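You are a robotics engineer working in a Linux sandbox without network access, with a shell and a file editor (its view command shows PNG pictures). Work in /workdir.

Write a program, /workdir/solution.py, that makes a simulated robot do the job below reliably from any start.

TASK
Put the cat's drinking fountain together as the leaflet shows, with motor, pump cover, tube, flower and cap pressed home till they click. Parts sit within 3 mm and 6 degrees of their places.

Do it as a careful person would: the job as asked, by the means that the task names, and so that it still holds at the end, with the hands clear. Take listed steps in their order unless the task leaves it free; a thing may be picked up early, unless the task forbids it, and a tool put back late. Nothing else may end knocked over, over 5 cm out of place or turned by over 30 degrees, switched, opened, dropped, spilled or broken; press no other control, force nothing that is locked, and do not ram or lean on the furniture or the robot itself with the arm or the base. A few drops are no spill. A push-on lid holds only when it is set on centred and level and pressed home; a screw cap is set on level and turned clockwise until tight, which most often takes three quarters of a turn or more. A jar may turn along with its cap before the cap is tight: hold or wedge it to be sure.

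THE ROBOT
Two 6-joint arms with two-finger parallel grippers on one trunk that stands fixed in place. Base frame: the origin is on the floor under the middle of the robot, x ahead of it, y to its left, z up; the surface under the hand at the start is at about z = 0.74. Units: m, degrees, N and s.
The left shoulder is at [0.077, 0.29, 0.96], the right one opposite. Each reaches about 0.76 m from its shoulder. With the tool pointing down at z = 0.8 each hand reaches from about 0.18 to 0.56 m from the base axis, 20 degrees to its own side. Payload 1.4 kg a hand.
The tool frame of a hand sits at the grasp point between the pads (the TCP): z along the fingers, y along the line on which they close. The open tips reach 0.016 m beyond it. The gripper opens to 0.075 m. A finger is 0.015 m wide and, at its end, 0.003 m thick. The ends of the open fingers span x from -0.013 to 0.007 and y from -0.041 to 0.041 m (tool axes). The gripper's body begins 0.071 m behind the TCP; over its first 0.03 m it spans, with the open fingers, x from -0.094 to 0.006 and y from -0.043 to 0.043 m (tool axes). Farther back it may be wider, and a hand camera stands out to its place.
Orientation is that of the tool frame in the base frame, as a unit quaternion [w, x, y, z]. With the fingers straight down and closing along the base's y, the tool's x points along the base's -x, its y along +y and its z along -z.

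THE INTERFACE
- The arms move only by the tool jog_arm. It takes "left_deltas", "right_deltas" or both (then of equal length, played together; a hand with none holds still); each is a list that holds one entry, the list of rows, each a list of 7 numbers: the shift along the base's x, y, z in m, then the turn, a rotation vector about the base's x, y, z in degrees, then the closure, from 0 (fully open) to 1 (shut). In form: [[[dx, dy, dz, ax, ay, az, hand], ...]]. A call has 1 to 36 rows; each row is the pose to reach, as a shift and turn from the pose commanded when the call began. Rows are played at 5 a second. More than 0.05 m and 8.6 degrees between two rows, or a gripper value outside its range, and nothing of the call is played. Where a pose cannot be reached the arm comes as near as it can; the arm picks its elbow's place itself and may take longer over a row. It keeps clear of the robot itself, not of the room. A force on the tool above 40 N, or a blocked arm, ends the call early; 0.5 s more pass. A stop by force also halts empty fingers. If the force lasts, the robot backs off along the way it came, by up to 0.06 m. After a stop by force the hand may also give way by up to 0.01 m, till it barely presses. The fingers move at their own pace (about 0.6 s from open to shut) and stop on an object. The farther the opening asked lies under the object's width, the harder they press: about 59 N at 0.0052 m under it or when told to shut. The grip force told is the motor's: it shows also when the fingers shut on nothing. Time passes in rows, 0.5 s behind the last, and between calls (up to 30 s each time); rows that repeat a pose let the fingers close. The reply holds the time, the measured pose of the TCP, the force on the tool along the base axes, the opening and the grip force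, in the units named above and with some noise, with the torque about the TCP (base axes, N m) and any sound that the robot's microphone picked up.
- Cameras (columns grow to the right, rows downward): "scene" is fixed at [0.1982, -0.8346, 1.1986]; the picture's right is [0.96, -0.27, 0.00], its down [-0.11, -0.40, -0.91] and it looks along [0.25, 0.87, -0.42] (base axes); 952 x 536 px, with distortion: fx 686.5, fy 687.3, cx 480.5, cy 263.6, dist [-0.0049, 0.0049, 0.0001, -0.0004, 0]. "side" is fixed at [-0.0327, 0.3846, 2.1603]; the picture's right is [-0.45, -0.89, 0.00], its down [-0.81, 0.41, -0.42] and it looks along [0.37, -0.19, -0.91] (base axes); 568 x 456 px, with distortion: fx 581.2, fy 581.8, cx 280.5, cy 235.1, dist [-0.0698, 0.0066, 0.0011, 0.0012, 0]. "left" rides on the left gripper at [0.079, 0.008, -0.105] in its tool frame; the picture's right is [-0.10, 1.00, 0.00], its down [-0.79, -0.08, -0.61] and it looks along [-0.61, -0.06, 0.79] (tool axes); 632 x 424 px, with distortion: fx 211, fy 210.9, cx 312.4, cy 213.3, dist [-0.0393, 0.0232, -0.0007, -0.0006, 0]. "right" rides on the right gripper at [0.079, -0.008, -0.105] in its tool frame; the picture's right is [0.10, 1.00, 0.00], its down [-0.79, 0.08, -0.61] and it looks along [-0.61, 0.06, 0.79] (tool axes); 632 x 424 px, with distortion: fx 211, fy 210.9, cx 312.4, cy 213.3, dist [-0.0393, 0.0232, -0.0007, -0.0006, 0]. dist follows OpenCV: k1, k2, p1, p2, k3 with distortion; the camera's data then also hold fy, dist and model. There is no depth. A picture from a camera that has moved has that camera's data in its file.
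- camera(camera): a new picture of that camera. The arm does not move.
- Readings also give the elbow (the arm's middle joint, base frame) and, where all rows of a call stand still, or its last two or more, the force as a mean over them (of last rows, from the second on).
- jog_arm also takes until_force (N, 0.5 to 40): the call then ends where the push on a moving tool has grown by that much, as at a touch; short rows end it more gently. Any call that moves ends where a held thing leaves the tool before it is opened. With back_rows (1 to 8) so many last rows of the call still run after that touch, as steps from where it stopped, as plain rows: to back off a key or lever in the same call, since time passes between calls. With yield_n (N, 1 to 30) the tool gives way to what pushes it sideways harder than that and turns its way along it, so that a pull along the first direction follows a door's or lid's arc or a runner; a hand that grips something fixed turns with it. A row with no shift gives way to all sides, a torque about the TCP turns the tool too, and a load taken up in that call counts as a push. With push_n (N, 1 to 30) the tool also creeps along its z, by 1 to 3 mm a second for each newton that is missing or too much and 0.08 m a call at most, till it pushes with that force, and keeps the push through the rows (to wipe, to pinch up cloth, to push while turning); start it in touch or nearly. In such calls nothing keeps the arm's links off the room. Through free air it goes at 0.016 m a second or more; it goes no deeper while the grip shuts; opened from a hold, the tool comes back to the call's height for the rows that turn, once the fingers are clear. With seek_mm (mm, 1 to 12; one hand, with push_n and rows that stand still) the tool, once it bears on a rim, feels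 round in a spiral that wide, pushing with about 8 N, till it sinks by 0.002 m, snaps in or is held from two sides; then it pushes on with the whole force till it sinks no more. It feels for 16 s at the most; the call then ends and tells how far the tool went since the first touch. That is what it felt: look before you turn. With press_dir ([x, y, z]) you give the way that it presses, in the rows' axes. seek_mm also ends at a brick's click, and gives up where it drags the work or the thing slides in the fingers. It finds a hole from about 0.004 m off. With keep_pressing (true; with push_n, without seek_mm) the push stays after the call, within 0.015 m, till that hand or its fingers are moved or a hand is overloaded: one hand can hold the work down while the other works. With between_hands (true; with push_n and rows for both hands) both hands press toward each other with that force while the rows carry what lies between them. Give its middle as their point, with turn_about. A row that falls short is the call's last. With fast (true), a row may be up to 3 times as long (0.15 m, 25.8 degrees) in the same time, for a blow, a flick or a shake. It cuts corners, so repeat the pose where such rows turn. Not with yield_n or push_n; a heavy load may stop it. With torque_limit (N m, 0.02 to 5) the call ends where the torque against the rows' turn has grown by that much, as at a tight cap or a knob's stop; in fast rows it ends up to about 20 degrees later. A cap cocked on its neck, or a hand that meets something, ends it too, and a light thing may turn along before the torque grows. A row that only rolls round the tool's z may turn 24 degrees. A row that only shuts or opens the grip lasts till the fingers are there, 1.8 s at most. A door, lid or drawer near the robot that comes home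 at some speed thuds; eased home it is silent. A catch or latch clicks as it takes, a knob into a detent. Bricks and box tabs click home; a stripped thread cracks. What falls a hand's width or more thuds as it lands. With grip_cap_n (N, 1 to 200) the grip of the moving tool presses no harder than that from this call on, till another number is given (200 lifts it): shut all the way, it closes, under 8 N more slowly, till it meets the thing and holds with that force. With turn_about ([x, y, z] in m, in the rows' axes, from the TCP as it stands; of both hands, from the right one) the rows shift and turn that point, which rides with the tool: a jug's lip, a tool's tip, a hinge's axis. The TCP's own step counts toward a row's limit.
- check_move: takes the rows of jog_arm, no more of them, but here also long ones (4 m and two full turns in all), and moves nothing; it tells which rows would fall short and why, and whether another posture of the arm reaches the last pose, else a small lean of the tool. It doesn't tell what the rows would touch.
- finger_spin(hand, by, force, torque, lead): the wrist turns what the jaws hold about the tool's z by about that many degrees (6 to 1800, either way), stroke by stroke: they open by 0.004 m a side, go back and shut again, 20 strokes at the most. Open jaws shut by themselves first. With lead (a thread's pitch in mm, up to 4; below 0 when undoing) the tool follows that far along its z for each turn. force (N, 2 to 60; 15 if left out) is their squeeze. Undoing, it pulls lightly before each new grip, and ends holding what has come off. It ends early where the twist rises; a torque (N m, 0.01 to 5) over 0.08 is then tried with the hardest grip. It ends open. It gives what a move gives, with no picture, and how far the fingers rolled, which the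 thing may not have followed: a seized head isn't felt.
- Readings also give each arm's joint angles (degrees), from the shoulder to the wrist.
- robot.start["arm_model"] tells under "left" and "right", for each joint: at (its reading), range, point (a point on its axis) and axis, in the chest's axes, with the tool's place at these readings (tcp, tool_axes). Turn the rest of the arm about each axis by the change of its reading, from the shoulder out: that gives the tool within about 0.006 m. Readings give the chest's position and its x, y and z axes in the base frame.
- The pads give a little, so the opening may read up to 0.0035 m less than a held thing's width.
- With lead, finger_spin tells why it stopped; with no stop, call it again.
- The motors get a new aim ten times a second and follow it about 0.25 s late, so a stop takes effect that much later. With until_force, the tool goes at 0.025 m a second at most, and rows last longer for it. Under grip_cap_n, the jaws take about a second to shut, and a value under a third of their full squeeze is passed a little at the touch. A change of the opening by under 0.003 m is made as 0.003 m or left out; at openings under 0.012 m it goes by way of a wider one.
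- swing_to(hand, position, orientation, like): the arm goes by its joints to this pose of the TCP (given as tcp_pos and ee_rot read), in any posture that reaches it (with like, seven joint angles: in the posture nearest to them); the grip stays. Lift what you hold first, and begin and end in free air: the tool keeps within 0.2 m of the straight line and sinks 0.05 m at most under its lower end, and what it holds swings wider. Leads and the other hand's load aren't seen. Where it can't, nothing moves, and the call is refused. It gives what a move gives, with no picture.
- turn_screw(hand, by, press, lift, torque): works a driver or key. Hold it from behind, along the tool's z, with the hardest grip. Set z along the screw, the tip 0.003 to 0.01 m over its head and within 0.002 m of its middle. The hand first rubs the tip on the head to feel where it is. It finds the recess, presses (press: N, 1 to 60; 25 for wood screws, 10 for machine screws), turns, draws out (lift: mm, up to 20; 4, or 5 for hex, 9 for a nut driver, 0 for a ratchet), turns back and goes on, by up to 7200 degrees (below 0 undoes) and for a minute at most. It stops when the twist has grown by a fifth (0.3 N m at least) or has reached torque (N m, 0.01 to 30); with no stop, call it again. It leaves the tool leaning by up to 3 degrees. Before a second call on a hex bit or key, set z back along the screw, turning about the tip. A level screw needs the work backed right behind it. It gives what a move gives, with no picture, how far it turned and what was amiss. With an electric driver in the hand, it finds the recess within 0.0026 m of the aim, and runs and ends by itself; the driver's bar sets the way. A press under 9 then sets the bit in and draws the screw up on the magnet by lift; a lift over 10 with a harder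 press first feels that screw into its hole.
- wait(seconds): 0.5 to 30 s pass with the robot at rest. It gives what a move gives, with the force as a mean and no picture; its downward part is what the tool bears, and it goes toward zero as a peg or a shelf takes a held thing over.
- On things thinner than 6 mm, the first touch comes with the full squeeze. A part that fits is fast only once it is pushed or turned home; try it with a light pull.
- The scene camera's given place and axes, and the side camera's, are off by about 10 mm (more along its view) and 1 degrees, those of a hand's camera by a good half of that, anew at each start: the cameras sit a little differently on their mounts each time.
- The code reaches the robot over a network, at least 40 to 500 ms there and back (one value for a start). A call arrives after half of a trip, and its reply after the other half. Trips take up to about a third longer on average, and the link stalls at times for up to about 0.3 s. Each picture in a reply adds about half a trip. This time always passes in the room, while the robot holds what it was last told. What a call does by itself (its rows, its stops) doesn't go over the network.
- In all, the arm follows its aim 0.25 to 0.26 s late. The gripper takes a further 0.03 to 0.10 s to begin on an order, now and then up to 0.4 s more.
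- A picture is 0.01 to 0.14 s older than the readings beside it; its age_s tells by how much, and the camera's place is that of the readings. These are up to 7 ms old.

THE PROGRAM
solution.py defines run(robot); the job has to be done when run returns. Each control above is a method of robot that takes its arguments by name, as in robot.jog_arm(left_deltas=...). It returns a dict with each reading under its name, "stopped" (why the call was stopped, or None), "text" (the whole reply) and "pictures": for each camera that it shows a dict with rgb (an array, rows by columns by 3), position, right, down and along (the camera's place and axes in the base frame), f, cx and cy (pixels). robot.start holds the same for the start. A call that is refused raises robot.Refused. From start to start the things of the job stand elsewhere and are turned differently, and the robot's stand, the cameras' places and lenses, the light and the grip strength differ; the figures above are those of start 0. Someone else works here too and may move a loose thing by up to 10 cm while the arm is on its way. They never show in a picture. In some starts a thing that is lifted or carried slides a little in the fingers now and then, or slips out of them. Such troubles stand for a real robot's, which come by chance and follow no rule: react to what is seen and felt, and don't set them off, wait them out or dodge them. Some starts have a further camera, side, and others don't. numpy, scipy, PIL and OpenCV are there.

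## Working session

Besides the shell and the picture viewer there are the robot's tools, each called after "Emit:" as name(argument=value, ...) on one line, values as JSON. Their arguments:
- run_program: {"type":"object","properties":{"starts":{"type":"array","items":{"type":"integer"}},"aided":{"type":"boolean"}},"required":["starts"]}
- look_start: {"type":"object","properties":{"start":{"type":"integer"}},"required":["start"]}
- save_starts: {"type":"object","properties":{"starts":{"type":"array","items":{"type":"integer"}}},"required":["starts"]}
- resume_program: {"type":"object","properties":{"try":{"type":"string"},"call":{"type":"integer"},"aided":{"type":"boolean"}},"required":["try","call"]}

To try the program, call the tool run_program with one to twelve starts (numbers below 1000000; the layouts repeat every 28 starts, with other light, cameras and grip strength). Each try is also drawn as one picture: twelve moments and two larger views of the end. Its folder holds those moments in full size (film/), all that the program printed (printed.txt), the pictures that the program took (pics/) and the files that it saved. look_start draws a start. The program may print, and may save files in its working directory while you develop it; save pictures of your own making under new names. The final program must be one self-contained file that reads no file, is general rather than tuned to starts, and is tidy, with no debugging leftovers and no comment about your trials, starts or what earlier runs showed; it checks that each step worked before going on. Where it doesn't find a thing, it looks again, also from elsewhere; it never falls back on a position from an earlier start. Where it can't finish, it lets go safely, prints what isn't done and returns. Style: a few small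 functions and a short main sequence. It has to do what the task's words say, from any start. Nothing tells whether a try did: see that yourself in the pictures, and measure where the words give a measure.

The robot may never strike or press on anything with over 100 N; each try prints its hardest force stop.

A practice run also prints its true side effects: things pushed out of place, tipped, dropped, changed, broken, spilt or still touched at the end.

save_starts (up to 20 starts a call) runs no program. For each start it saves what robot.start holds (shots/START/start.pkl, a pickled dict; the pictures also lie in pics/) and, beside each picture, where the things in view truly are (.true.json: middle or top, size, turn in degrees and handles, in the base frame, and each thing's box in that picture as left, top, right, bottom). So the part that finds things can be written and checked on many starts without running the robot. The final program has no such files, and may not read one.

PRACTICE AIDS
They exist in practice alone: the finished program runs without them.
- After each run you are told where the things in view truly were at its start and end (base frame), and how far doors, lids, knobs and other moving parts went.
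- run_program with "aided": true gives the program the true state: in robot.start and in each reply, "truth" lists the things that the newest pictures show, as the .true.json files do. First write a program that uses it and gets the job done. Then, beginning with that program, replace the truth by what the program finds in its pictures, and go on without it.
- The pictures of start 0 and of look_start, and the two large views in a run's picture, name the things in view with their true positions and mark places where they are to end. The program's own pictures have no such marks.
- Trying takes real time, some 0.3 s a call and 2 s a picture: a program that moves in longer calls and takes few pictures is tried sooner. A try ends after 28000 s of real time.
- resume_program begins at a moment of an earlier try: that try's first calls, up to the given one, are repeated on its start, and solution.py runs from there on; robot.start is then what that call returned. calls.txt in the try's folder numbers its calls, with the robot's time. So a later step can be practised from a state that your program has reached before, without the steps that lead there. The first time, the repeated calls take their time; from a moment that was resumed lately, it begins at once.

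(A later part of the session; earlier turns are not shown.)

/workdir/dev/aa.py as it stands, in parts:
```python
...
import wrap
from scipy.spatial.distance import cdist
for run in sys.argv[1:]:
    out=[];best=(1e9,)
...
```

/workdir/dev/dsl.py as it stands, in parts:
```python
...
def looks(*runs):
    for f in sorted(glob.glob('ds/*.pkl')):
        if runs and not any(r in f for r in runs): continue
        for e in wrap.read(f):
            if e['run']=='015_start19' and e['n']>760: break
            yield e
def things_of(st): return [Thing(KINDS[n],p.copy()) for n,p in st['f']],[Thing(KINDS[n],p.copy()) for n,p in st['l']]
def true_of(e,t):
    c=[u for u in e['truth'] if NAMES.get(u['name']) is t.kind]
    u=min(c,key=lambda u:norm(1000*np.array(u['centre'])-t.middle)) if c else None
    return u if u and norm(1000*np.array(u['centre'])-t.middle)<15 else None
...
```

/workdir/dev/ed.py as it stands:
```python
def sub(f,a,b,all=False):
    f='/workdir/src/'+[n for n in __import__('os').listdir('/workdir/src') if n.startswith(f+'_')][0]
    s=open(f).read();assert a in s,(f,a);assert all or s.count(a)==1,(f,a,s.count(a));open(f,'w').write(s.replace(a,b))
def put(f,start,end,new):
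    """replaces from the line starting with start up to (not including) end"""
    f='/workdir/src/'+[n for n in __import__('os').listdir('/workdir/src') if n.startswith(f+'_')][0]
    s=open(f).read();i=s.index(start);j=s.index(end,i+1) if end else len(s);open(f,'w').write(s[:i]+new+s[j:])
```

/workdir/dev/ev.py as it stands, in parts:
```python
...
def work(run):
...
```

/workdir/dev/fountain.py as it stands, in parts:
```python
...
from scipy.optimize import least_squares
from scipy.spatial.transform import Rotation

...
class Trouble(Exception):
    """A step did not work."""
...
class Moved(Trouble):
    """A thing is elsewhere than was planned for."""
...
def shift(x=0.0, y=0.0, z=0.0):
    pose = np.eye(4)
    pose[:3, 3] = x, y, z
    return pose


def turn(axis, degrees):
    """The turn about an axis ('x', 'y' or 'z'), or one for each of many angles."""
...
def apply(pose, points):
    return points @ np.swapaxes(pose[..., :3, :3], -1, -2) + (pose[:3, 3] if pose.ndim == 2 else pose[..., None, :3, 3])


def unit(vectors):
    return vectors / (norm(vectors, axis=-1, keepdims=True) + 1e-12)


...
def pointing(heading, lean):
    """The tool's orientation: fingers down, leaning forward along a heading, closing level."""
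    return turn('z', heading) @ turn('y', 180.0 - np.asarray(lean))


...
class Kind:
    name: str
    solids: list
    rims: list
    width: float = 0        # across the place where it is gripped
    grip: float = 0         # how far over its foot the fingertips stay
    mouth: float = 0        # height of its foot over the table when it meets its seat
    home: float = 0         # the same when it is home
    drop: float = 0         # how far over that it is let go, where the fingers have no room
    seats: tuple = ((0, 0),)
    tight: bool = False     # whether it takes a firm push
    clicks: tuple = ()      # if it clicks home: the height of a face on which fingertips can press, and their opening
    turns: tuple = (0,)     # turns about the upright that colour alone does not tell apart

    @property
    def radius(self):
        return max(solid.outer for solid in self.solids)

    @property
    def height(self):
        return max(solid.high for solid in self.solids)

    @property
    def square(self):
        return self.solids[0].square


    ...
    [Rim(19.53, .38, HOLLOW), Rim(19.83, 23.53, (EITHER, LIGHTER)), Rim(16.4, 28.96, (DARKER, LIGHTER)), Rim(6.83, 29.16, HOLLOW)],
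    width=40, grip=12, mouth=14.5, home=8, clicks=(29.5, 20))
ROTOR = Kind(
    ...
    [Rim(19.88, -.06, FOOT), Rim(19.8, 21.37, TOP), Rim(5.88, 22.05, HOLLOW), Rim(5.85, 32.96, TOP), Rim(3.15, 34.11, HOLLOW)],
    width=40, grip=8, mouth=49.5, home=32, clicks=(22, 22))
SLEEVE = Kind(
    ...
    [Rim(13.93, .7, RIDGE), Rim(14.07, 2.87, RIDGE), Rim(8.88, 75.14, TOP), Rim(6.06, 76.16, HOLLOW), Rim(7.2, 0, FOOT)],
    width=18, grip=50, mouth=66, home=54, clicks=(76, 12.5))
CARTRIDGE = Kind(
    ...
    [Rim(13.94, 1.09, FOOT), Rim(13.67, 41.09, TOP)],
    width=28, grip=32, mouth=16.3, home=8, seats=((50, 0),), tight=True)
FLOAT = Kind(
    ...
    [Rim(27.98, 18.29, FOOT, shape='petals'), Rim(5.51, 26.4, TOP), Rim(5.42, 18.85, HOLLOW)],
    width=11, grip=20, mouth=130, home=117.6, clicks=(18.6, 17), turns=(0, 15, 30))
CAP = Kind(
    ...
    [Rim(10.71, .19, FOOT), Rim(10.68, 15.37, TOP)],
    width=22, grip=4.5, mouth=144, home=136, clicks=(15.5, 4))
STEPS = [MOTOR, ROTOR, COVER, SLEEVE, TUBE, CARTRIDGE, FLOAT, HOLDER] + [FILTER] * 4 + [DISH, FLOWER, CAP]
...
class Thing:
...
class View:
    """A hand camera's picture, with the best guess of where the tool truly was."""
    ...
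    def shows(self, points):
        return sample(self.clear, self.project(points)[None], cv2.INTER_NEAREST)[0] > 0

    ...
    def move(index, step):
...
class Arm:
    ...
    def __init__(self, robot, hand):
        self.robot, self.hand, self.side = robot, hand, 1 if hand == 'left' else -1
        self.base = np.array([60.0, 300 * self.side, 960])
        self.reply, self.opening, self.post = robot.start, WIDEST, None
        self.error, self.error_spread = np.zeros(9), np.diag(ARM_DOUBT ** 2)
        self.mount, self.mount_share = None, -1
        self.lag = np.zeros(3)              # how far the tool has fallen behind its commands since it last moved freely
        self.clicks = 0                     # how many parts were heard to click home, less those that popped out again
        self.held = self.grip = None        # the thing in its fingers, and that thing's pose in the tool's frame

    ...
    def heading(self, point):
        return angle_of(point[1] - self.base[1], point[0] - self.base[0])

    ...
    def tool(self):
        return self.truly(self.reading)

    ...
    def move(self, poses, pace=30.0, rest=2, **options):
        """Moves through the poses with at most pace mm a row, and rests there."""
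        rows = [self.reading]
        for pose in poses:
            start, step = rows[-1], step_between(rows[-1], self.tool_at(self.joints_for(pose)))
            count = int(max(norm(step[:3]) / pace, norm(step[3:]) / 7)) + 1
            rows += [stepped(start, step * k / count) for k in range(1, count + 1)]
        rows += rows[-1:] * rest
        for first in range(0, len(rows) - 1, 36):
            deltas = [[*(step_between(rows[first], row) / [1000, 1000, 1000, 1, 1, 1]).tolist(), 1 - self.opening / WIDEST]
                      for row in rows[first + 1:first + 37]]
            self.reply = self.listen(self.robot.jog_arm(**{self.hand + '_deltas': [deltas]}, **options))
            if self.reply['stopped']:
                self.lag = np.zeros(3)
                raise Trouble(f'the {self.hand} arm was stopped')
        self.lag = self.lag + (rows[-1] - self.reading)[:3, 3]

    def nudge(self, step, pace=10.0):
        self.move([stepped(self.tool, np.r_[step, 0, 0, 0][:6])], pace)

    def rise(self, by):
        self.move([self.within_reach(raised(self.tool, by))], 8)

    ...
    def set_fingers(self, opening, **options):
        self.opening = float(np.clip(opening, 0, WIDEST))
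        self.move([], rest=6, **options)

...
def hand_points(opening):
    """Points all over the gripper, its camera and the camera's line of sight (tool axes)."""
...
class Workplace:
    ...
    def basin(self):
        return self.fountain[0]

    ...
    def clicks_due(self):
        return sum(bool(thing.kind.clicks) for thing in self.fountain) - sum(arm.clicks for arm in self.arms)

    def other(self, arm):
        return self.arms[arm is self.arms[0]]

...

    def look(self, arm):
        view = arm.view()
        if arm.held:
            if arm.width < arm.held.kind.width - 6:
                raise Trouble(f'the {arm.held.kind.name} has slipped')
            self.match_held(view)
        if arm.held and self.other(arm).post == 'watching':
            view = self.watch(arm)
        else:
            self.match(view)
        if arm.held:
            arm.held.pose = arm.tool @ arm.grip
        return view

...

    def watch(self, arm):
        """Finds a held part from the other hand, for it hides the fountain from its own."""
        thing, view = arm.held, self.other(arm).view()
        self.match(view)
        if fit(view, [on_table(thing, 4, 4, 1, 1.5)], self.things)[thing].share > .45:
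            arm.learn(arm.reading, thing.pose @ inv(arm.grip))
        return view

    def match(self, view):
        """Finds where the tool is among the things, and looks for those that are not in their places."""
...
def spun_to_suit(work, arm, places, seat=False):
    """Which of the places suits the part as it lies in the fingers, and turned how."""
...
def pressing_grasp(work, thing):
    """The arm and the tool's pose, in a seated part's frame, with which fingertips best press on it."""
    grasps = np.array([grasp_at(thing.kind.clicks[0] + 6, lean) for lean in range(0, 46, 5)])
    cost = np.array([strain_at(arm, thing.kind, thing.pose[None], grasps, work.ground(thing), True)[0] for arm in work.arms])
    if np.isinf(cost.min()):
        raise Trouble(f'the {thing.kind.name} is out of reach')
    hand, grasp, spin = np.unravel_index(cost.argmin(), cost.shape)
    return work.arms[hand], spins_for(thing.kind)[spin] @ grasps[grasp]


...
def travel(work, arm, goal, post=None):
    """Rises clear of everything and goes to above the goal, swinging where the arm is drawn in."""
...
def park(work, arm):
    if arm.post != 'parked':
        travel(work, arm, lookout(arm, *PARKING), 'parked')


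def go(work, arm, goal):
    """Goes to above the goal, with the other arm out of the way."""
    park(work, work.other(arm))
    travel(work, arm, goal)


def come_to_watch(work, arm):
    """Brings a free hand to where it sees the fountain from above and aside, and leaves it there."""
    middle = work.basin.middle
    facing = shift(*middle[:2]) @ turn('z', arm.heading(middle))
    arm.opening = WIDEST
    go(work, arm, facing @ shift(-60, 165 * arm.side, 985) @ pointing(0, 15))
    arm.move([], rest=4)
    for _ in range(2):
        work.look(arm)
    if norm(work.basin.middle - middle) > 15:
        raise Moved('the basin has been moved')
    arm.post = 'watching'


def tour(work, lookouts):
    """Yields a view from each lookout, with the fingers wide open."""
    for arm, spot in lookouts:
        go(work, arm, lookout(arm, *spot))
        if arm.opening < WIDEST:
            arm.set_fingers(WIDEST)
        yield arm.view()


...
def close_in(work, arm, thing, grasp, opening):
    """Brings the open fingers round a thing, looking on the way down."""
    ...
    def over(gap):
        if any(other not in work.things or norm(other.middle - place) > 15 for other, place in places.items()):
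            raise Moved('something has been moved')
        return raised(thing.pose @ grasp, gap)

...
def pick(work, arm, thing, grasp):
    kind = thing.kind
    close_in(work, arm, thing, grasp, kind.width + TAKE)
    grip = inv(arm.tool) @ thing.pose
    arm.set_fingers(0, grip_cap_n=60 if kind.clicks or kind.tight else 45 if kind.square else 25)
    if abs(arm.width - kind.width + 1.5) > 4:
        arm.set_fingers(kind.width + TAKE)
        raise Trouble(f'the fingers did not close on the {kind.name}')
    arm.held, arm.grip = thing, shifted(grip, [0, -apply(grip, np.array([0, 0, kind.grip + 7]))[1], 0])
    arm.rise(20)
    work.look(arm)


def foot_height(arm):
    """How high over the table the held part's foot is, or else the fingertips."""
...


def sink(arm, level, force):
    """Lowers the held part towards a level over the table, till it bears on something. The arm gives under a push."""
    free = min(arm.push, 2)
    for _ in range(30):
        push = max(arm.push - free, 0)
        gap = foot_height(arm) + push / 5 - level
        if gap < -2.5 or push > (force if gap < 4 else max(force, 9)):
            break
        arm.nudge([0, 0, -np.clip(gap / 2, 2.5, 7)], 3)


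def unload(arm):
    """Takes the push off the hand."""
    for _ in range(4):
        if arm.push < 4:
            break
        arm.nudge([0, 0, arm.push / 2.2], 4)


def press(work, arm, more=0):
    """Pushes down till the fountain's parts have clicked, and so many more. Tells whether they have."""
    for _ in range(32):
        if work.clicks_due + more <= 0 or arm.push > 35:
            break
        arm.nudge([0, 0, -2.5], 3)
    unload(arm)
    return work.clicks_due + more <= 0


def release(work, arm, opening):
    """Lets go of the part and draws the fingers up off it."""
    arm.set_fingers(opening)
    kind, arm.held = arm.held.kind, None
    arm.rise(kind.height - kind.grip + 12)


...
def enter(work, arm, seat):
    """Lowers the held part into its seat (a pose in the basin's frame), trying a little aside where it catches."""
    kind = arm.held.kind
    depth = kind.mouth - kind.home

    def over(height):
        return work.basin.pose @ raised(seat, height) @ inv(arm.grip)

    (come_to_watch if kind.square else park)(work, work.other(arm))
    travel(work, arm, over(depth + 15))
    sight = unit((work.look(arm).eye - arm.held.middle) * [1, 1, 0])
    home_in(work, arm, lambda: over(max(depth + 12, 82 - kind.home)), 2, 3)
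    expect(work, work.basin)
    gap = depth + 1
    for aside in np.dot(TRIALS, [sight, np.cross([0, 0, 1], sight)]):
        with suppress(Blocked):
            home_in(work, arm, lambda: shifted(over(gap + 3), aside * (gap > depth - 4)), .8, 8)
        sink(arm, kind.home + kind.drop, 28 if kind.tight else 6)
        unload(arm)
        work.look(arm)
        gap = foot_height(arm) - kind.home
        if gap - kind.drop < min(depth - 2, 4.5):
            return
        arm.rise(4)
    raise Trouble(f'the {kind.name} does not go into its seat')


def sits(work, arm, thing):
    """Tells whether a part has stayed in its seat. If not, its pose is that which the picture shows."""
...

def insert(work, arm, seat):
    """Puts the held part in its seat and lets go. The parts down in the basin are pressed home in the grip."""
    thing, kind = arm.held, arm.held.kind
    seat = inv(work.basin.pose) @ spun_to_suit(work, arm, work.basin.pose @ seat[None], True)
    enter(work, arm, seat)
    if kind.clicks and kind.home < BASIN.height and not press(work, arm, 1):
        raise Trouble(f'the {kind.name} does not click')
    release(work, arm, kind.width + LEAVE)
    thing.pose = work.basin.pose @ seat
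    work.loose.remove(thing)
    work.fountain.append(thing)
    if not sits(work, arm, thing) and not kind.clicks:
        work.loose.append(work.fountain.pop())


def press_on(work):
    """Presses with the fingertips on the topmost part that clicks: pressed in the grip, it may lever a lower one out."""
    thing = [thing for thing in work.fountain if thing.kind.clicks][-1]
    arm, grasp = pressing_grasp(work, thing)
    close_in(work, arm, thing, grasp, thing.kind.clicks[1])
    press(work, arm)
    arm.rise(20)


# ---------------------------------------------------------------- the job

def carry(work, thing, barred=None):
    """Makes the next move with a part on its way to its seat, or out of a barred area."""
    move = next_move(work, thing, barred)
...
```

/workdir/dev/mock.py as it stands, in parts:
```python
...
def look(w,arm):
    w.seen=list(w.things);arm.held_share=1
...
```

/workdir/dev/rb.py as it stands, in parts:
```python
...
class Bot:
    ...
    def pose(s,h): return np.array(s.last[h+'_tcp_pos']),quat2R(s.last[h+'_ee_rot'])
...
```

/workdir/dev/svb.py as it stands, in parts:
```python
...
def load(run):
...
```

```bash
cd /workdir/dev; cat > ms.py <<'E'
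from dsl import *
from multiprocessing import Pool
def job(run):
    out=[]
    for e in looks(run):
        if e['held'] is None:continue
        f,l=things_of(e['pre']);t=l[e['held']];u=true_of(e,Thing(t.kind,e['post']['tool']@e['post']['grip']))
        if not u or t.kind.square:continue
        T=e['post']['tool'];grip=e['pre']['grip'];res=[]
        frame,closing=T@shift(z=PAD),T[:3,1];axis=unit(np.cross(np.cross(closing,(T@grip)[:3,2]),closing));frame[:3,:3]=np.c_[np.cross(closing,axis),closing,axis]
        for a in (0,-4,4,-8,8,-12,12):
            v=View(e['pic'],T,e['mount'],e['width']);t.pose=frame@turn('y',a)@inv(frame)@T@grip
            m=fit(v,[Body([t],frame,(.04,.5,1.4,.7,2,2))],[t])[t];res.append((m.share,np.degrees(np.arccos(min(1,t.pose[2,2]))),m.count))
        out.append((e['run'],e['n'],t.kind.name,u['tilt'],np.array(res)))
    return out
if __name__=='__main__':
    R=sum(Pool(2).map(job,sys.argv[1:],1),[]);pickle.dump(R,open('ms.pkl','wb'));print(len(R))
E
time python ms.py 021_start12 021_start4 021_start8 021_start5 019_start1. 019_start5 019_start12 019_start4
cat > ms2.py <<'E'
import pickle,numpy as np,collections
R=[r for r in pickle.load(open('ms.pkl','rb')) if r[3]<45]
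for gain in(9,.2,.15,.1,.05):
    d=collections.defaultdict(list)
    for run,n,k,tt,res in R:
        s=res[:,0].copy();s[0]+=gain;i=s.argmax();d[k].append((abs(res[i,1]-tt),i>0,tt))
    print(gain,' '.join('%s %d/%d/%d'%(k[-6:],(np.array(v)[:,0]>3).sum(),np.array(v)[:,1].sum(),len(v)) for k,v in d.items()))
np.set_printoptions(precision=2,suppress=True,linewidth=200)
c=0
for run,n,k,tt,res in R:
    if tt>3 and abs(res[0,1]-tt)>3:
        c+=1
        if c%5==0:print(run,n,k,tt,res[:,0],res[:,1].round())
E
python ms2.py
```

```text
693
9 motor 4/0/103 rotor 0/0/54  cover 0/0/49 sleeve 0/0/48 tube 0/0/69 tridge 0/0/90 float 0/0/47 filter 24/0/154 flower 2/0/38 cap 0/0/18
0.2 motor 4/0/103 rotor 0/0/54  cover 0/0/49 sleeve 0/0/48 tube 0/0/69 tridge 0/0/90 float 0/0/47 filter 22/6/154 flower 2/0/38 cap 0/0/18
0.15 motor 4/0/103 rotor 0/0/54  cover 0/0/49 sleeve 0/0/48 tube 0/0/69 tridge 2/2/90 float 0/0/47 filter 22/6/154 flower 1/1/38 cap 0/0/18
0.1 motor 4/0/103 rotor 0/0/54  cover 0/0/49 sleeve 0/0/48 tube 0/2/69 tridge 5/5/90 float 1/2/47 filter 19/14/154 flower 0/3/38 cap 0/0/18
0.05 motor 5/10/103 rotor 3/5/54  cover 0/0/49 sleeve 0/0/48 tube 1/5/69 tridge 10/15/90 float 1/3/47 filter 9/36/154 flower 0/3/38 cap 0/0/18
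021_start12 614 filter 7 [0.67 0.79 0.71 0.77 0.46 0.76 0.41] [0. 6. 1. 6. 5. 7. 9.]
021_start12 637 filter 7 [0.48 0.8  0.48 0.77 0.49 0.76 0.37] [0. 6. 3. 6. 4. 7. 8.]
021_start12 662 filter 7 [0.71 0.8  0.71 0.77 0.47 0.76 0.38] [1. 6. 0. 6. 5. 7. 8.]
021_start12 684 filter 7 [0.52 0.73 0.53 0.72 0.39 0.71 0.4 ] [ 0.  6.  0.  6.  7.  6. 10.]
019_start1 1261 filter 4 [0.53 0.56 0.54 0.62 0.4  0.23 0.37] [ 1.  2.  0.  3.  5. 13.  7.]
real	0m20.361s
user	0m37.594s
sys	0m0.899s
```

```bash
cd /workdir/dev; cat > /tmp/e2.py <<'E'
import sys;sys.path.insert(0,'/workdir/dev')
from ed import *
sub('a','from scipy.spatial.transform import Rotation','from scipy.spatial.distance import cdist\nfrom scipy.spatial.transform import Rotation')
sub('b','''    tight: bool = False     # whether it takes a firm push
    clicks: tuple = ()      # if it clicks home: the height of a face on which fingertips can press, and their opening
''','''    face: tuple = ()        # if it takes a firm push: the height of a face for the fingertips, and their opening
    clicks: bool = False
''')
sub('b','clicks=(29.5, 20)','face=(29.5, 20), clicks=True')
sub('b','clicks=(22, 22)','face=(22, 22), clicks=True')
sub('b','clicks=(76, 12.5)','face=(3, 22.5), clicks=True')
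sub('b','tight=True','face=(42, 10)')
sub('b','clicks=(18.6, 17)','face=(18.6, 17), clicks=True')
sub('b','clicks=(15.5, 4)','face=(15.5, 4), clicks=True')
sub('h','sum(bool(thing.kind.clicks) for','sum(thing.kind.clicks for')
sub('i','thing.kind.clicks[0] + 6','thing.kind.face[0] + 6')
sub('j','60 if kind.clicks or kind.tight else','60 if kind.face else')
sub('e','''            if self.reply['stopped']:''','''            if self.reply['stopped'] or 'meet the other arm' in self.reply['text']:''')
sub('e','''    def rise(self, by):''','''    def bear_down(self, by, push):
        """Lowers the command. Under a push the joints give so that the hand drifts outward: it is drawn in by as much."""
        outward = unit((self.tool[:3, 3] - self.base) * [1, 1, 0])
        lever = self.tool[:3, :3] @ np.add(HAND, (0, 0, WRIST + TIP)) @ outward
        lead = (.25 + lever / 120) * max(push, 0)
        self.nudge((self.lead - lead) * outward - [0, 0, by], 3)
        self.lead = lead

    def rise(self, by):''')
sub('e','''        self.clicks = 0  ''','''        self.lead = 0.0                     # how far it is drawn in to press straight down
        self.clicks = 0  ''')
put('h','    def look(self, arm):','    def watch(self, arm):','''    def look(self, arm, pushed=False):
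        view = arm.view()
        if arm.held:
            if arm.width < arm.held.kind.width - 6:
                raise Trouble(f'the {arm.held.kind.name} has slipped')
            self.match_held(view, pushed)
        if arm.held and self.other(arm).post == 'watching':
            view = self.watch(arm)
        else:
            self.match(view)
        if arm.held:
            arm.held.pose = arm.tool @ arm.grip
        return view

    def match_held(self, view, pushed):
        """Finds how the held part lies in the fingers. A push may swivel it there; its distance hardly shows."""
        arm, thing = view.arm, view.arm.held
        frame, closing = view.tool @ shift(z=PAD), view.tool[:3, 1]
        axis = unit(np.cross(np.cross(closing, (view.tool @ arm.grip)[:3, 2]), closing))
        frame[:3, :3] = np.c_[np.cross(closing, axis), closing, axis]

        def fitted(swivel, doubt=(.5, 1.4, .7, 2, 2)):
            thing.pose = frame @ turn('y', swivel) @ inv(frame) @ view.tool @ arm.grip
            body = Body([thing], frame, (1 if thing.kind.square else .04, *doubt))
            return fit(view, [body], self.things)[thing].share, thing.pose

        share, pose = fitted(0)
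        others = [fitted(swivel) for swivel in (-5, 5) if pushed or share < .55]
        others += [fitted(0, (.5, 4, 1, 8, 4))] if share < .55 else []
        thing.pose = max([(max(share + (.08 if pushed else .2), .6), pose)] + others, key=lambda entry: entry[0])[1]
        arm.held_share = share
        arm.grip = inv(view.tool) @ thing.pose

''')
put('j','def go(work','def tour(','''def go(work, arm, goal):
    """Goes to above the goal, with the other arm out of the way."""
    if work.other(arm).post == 'watching':
        park(work, arm)
    park(work, work.other(arm))
    travel(work, arm, goal)


def come_to_watch(work, arm, busy):
    """Brings a free hand to where it sees the fountain from above and aside, clear of the other hand's poses there."""
    middle, others = work.basin.middle, apply(busy, hand_points(WIDEST)).reshape(-1, 3)
    posts = [shift(*middle[:2]) @ turn('z', arm.heading(middle)) @ shift(-back, aside * arm.side, 985) @ pointing(0, 15)
             for back, aside in sorted(product(range(60, 221, 20), (165, 185, 205)), key=sum)]
    arm.opening = WIDEST
    go(work, arm, max(posts, key=lambda post: min(cdist(apply(post, hand_points(WIDEST)), others).min(), 60)))
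    arm.move([], rest=4)
    for _ in range(2):
        work.look(arm)
    if norm(work.basin.middle - middle) > 15:
        raise Moved('the basin has been moved')
    arm.post = 'watching'


''')
put('j','def sink(','def release(','''def sink(arm, level, force):
    """Lowers the held part towards a level over the table, till it bears on something. The arm gives under a push."""
    free, arm.lead = min(arm.push, 2), 0
    for _ in range(30):
        push = max(arm.push - free, 0)
        gap = foot_height(arm) + push / 5 - level
        if gap < -2.5 or push > (force if gap < 4 else max(force, 9)):
            break
        arm.bear_down(np.clip(gap / 2, 2.5, 7 if push < 3 else 3.5), push * (push > 3))


def unload(arm):
    """Takes the push off the hand."""
    for _ in range(4):
        if arm.push < 4:
            break
        arm.bear_down(-arm.push / 1.8, arm.push / 4)
    arm.lead = 0


def press(work, arm, more=0):
    """Pushes straight down till the fountain's parts have clicked, and so many more, or with all due force."""
    for _ in range(36):
        if work.clicks_due + more <= 0 or arm.push > 33:
            break
        arm.bear_down(2.5, (arm.push + 2) * (arm.push > 3))
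    unload(arm)


''')
sub('j','''    (come_to_watch if kind.square else park)(work, work.other(arm))
''','''    if kind.square:
        come_to_watch(work, work.other(arm), np.array([over(height) for height in (0, depth / 2, depth + 15)]))
    else:
        park(work, work.other(arm))
''')
sub('j','''28 if kind.tight else 6)
        unload(arm)
        work.look(arm)
        gap = foot_height(arm) - kind.home
        if gap - kind.drop < min(depth - 2, 4.5):
''','''13 if kind is CARTRIDGE else 6)
        unload(arm)
        work.look(arm, pushed=True)
        gap = foot_height(arm) - kind.home + min(kind.radius, 20) * max(norm(arm.held.pose[2, :2]) - .035, 0)
        if gap - kind.drop < min(depth - 2, 5.5 if kind is CARTRIDGE else 4.5):
''')
put('j','def insert(',None,'''def insert(work, arm, seat):
    """Puts the held part in its seat and lets go. The squat ones at the bottom are pressed home in the grip."""
    thing, kind = arm.held, arm.held.kind
    seat = inv(work.basin.pose) @ spun_to_suit(work, arm, work.basin.pose @ seat[None], True)
    enter(work, arm, seat)
    if kind in (MOTOR, COVER):
        press(work, arm, 1)
    release(work, arm, kind.width + LEAVE)
    thing.pose = work.basin.pose @ seat
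    work.loose.remove(thing)
    work.fountain.append(thing)
    if not sits(work, arm, thing) and not kind.clicks:
        work.loose.append(work.fountain.pop())
    elif kind is CARTRIDGE:
        press_on(work, thing, 1)


def press_on(work, thing, more=0):
    """Presses on a seated part with the fingertips: pressed in the grip, a tall one may lever a lower one out."""
    arm, grasp = pressing_grasp(work, thing)
    opening = thing.kind.face[1]
    close_in(work, arm, thing, grasp, opening + 8)
    arm.set_fingers(opening)
    press(work, arm, more)
    arm.rise(8)
    arm.set_fingers(opening + 8)
    arm.rise(thing.kind.height - thing.kind.face[0] + 12)
''')
sub('k','''        press_on(work)
''','''        press_on(work, [thing for thing in work.fountain if thing.kind.clicks][-1])
''')
E
python /tmp/e2.py; python -c "import lab"; cat mock.py | head -70
```

```text
# logic-only dry run: ideal arm, no pictures
from t11 import *
import wrap,io,random
class R:
    Refused=RuntimeError
    def __init__(s,st):s.start=st;s.o={k:v for k,v in st.items() if k!='pictures'};s.o['text']='';s.w=None;s.depth=0
    def camera(s,camera):return dict(s.o,text='')
    def jog_arm(s,**kw):
        h='left' if 'left_deltas' in kw else 'right';rows=np.array(kw[h+'_deltas'][0]);a=s.w.arms[h=='right'];assert len(rows)<=36
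        d=np.diff(np.r_[np.zeros((1,7)),rows],axis=0);assert norm(d[:,:3],axis=1).max()<.05
        T=stepped(reading(s.o,h),rows[-1,:6]*[1000,1000,1000,1,1,1]);o=s.o=dict(s.o,text='',stopped=None)
        o[h+'_tcp_pos']=T[:3,3]/1000;o[h+'_ee_rot']=Rotation.from_matrix(T[:3,:3]).as_quat(scalar_first=True)
        tip=apply(T,np.array([0,0,PAD]));near=[t for t in s.w.things if norm(apply(t.pose,np.array([0,0,t.kind.grip+7]))-tip)<12]
        o[h+'_width']=max(75*(1-rows[-1,6]),a.held.kind.width-1.5 if a.held else near[0].kind.width-1.5 if near else 0)/1000
        if any(f.function=='press' for f in __import__('inspect').stack(0)):o['text']='heard: snap'
        return o
def look(w,arm):
    w.seen=list(w.things);arm.held_share=1
    if arm.held:arm.held.pose=arm.tool@arm.grip
    return types.SimpleNamespace(eye=arm.tool[:3,3]+100)
for i in map(int,sys.argv[1:]):
    w=world(i);r=R(w.arms[0].robot.start);r.w=w;P=wrap.Proxy(r,out=None)
    if i==int(sys.argv[1]):
        F.Workplace.look=look;F.fit=lambda v,b,*a,**k:{t:Match(50,1) for x in b for t in x.things};F.survey=lambda w:None;F.search=lambda w:None;W=F.Workplace
        wrap.instrument(F,P,open('mock.txt','w'))
    for a in w.arms:a.robot=P
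    F.Workplace=lambda robot:w
    for k in w.missing():w.loose.append(Thing(k,free_places(w,Thing(k,w.basin.pose),w.ground())[0]))
    t0=time.time();F.run(P);print(i,P.n,'calls %.0fs'%(time.time()-t0))
    F.Workplace=W
```

```bash
cd /workdir; wc -l src/*; cat dev/mock.py; cat dev/wrap.py; cat dev/stub.py
```

```text
  101 src/a_geometry.py
  228 src/b_parts.py
  197 src/c_view.py
  108 src/d_find.py
  188 src/e_arm.py
   58 src/f_survey.py
  102 src/g_clear.py
  151 src/h_world.py
  198 src/i_plan.py
  318 src/j_act.py
  110 src/k_main.py
 1759 total
# logic-only dry run: ideal arm, no pictures
from t11 import *
import wrap,io,random
class R:
    Refused=RuntimeError
    def __init__(s,st):s.start=st;s.o={k:v for k,v in st.items() if k!='pictures'};s.o['text']='';s.w=None;s.depth=0
    def camera(s,camera):return dict(s.o,text='')
    def jog_arm(s,**kw):
        h='left' if 'left_deltas' in kw else 'right';rows=np.array(kw[h+'_deltas'][0]);a=s.w.arms[h=='right'];assert len(rows)<=36
        d=np.diff(np.r_[np.zeros((1,7)),rows],axis=0);assert norm(d[:,:3],axis=1).max()<.05
        T=stepped(reading(s.o,h),rows[-1,:6]*[1000,1000,1000,1,1,1]);o=s.o=dict(s.o,text='',stopped=None)
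        o[h+'_tcp_pos']=T[:3,3]/1000;o[h+'_ee_rot']=Rotation.from_matrix(T[:3,:3]).as_quat(scalar_first=True)
        tip=apply(T,np.array([0,0,PAD]));near=[t for t in s.w.things if norm(apply(t.pose,np.array([0,0,t.kind.grip+7]))-tip)<12]
        o[h+'_width']=max(75*(1-rows[-1,6]),a.held.kind.width-1.5 if a.held else near[0].kind.width-1.5 if near else 0)/1000
        if any(f.function=='press' for f in __import__('inspect').stack(0)):o['text']='heard: snap'
        return o
def look(w,arm):
    w.seen=list(w.things);arm.held_share=1
    if arm.held:arm.held.pose=arm.tool@arm.grip
    return types.SimpleNamespace(eye=arm.tool[:3,3]+100)
for i in map(int,sys.argv[1:]):
    w=world(i);r=R(w.arms[0].robot.start);r.w=w;P=wrap.Proxy(r,out=None)
    if i==int(sys.argv[1]):
        F.Workplace.look=look;F.fit=lambda v,b,*a,**k:{t:Match(50,1) for x in b for t in x.things};F.survey=lambda w:None;F.search=lambda w:None;W=F.Workplace
        wrap.instrument(F,P,open('mock.txt','w'))
    for a in w.arms:a.robot=P
    F.Workplace=lambda robot:w
    for k in w.missing():w.loose.append(Thing(k,free_places(w,Thing(k,w.basin.pose),w.ground())[0]))
    t0=time.time();F.run(P);print(i,P.n,'calls %.0fs'%(time.time()-t0))
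    F.Workplace=W
# development wrapper: logs every call for offline replay, and prints errors against the truth
import os,sys,pickle,time,zlib,traceback,functools
os.environ.setdefault('OMP_NUM_THREADS','1');os.environ.setdefault('OPENBLAS_NUM_THREADS','1')
import numpy as np,cv2
cv2.setNumThreads(1)
np.set_printoptions(precision=1,suppress=True,linewidth=200)
NAMES={'fountain basin':'basin','pump motor':'motor','pump rotor':'rotor','pump cover':'pump cover','pump sleeve':'sleeve','riser tube':'tube','mineral cartridge':'cartridge','level float':'float','filter holder':'filter holder','carbon filter':'filter','drinking dish':'dish','flower spout':'flower','bubbler cap':'cap'}
class End(BaseException): pass
def read(path):
    with open(path,'rb') as f:
        while True:
            try: yield pickle.load(f)
            except EOFError: return
class Proxy:
    def __init__(s,robot,replay=None,upto=None,out='log.pkl'):
        s.r=robot;s.n=0;s.upto=upto;s.old=read(replay) if replay else None
        s.f=open(out,'wb') if out else None;s.truth=[];s.Refused=robot.Refused if robot else RuntimeError
        s.start=next(s.old)[2] if replay else robot.start;s.rec('start',{},s.start)
    def rec(s,name,kw,o):
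        if s.f: pickle.dump((name,kw,o),s.f);s.f.flush()
        s.o=o
        if o.get('truth'): s.truth=o['truth']
    def __getattr__(s,name):
        def call(**kw):
            s.n+=1
            if s.old and (s.upto is None or s.n<=s.upto):
                e=next(s.old,None)
                if e is None or e[0]!=name: raise End('replay ends at %d: %s'%(s.n,e and e[0]))
                o=e[2]
            elif s.r is None: raise End('upto')
            else: o=getattr(s.r,name)(**kw)
            s.rec(name,kw,o);return o
        return call
def instrument(F,P,out):
    def say(*a): print('#%d'%P.n,*a,file=out,flush=True)
    def true(t):
        c=[u for u in P.truth if NAMES.get(u['name'])==t.kind.name]
        return min(c,key=lambda u:np.linalg.norm(1000*np.array(u['centre'])-t.middle)) if c else None
    def terr(t):
        u=true(t);return 1000*np.array(u['centre'])-t.middle if u else np.full(3,np.nan)
    S={}
    def heldinfo(arm):
        w=S.get('w');t=arm.held
        if not(t and w and w.fountain):return ''
        u,b=true(t),true(w.basin)
        if not(u and b):return ''
        est=F.Thing(t.kind,arm.tool@arm.grip)
        d=(1000*(np.array(u['centre'])-b['centre'])-(est.middle-w.basin.middle))
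        return 'relerr %s foot %.1f/%.0f tilt %.1f/%d'%(d,est.pose[2,3]-740,1000*u['foot_top_z'][0]-740,np.degrees(np.arccos(min(1,est.pose[2,2]))),u['tilt'])
    mv=F.Arm.move
    def move(arm,*a,**k):
        try: return mv(arm,*a,**k)
        finally:
            ex=[l[:150] for l in arm.reply['text'].split('\n') if not l.startswith(('left_','right_','chest','time_s','stops so','left joints','right joints'))]
            say('   jog',arm.hand[0],sys._getframe(2 if sys._getframe(1).f_code.co_name in('nudge','rise') else 1).f_code.co_name,arm.tool[:3,3],'lag',arm.lag,'F %.1f w %.1f'%(arm.push,arm.width),heldinfo(arm),*ex)
    F.Arm.move=move
    mt=F.Workplace.match
    def match(w,view):
        S['w']=w;S['view']=view;t0=view.tool;mt(w,view);a=view.arm
        say('  look',a.hand[0],'corr',F.step_between(t0,view.tool),'held %.2f'%a.held_share if a.held else '',heldinfo(a),' '.join('%s %d/%.0f'%(t.kind.name[-6:][:4],c,100*s) for t,(c,s) in getattr(w,'shares',{}).items() if c>0 and (s<.7 or t.kind is F.BASIN)))
    F.Workplace.match=match
    wa=F.Workplace.watch
    def watch(w,arm):
        v=wa(w,arm);say('  watch',heldinfo(arm));return v
    F.Workplace.watch=watch
    lo=F.Workplace.lose
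    def lose(w,t):
        say('LOSE',t.kind.name,t.middle,'true off',terr(t));lo(w,t)
    F.Workplace.lose=lose
    fo=F.Workplace.follow
    def follow(w,view,group,*a):
        p=group[0].middle;r=fo(w,view,group,*a);say('  follow',group[0].kind.name,p,'->',group[0].middle,r,'true off',terr(group[0]));return r
    F.Workplace.follow=follow
    def traced(name,after=None):
        fn=getattr(F,name,None)
        if fn is None:return
        def short(a):
            if isinstance(a,F.Thing):return '%s%s'%(a.kind.name,a.middle)
            if isinstance(a,F.Kind):return a.name
            if isinstance(a,F.Arm):return a.hand
            if isinstance(a,np.ndarray):return str(a) if a.size<7 else str(a.reshape(-1,4,4)[0,:3,3]) if a.shape[-2:]==(4,4) else ''
            return '' if hasattr(a,'fountain') else str(a)[:60]
        def g(*a,**k):
            say(name.upper(),*map(short,a))
            try:r=fn(*a,**k)
            except F.Trouble as e:
                if not hasattr(e,'said'):e.said=1;say('TROUBLE',type(e).__name__,e)
                raise
            if after:after(r,*a)
            return r
        setattr(F,name,g)
    def aft_survey(r,w,*a):say(' map',len(w.things),[k.name for k in w.missing()],' '.join('%s%s'%(t.kind.name[-6:],terr(t)[:2].round()) for t in w.things),[a.error for a in w.arms])
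    def aft_move(m,w,t,*a):
        if m:
            T=t.pose@m.grasp;say(' plan',m.arm.hand,'lean %.0f r %.0f'%(F.angle_of(-m.grasp[2,0],-m.grasp[2,2]),np.linalg.norm((T[:3,3]-m.arm.base)[:2])),'joints',m.arm.joints_for(T).round(),'to',m.place[:3,3],m.is_seat)
        else: say(' no plan')
    def aft_insert(r,w,*a):
        t=w.fountain[-1];u=true(t);say(' seated',t.kind.name,'off',terr(t)-terr(w.basin),u and (u['foot_top_z'],u['tilt'],u['yaw']),true(w.basin) and true(w.basin)['yaw'],'check %d/%.2f %.1f'%(*w.check[0],w.check[1]),w.check[2],'due',w.clicks_due)
    traced('survey',aft_survey);traced('next_move',aft_move);traced('insert',aft_insert)
    for n in('pick','put_down','slide_basin','enter','sink','press','come_to_watch','release','let_go','drag','press_on','rescue','check_seated','fetch','clear'):traced(n)
    return S
def main(robot,replay=None,upto=None):
    import fountain as F
    __import__('shutil').copy('/workdir/dev/fountain.py','used.txt');P=Proxy(robot,replay,upto);out=open('trace.txt','w');instrument(F,P,out);t=time.time()
    try: F.run(P)
    except Exception: traceback.print_exc(file=out);print(traceback.format_exc().split('\n')[-2])
    out.flush();print('calls',P.n,'real %.0f cpu %.0f'%(time.time()-t,time.process_time()))
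import sys
sys.path.insert(0,'/workdir/dev')
import wrap
def run(robot): wrap.main(robot)
```

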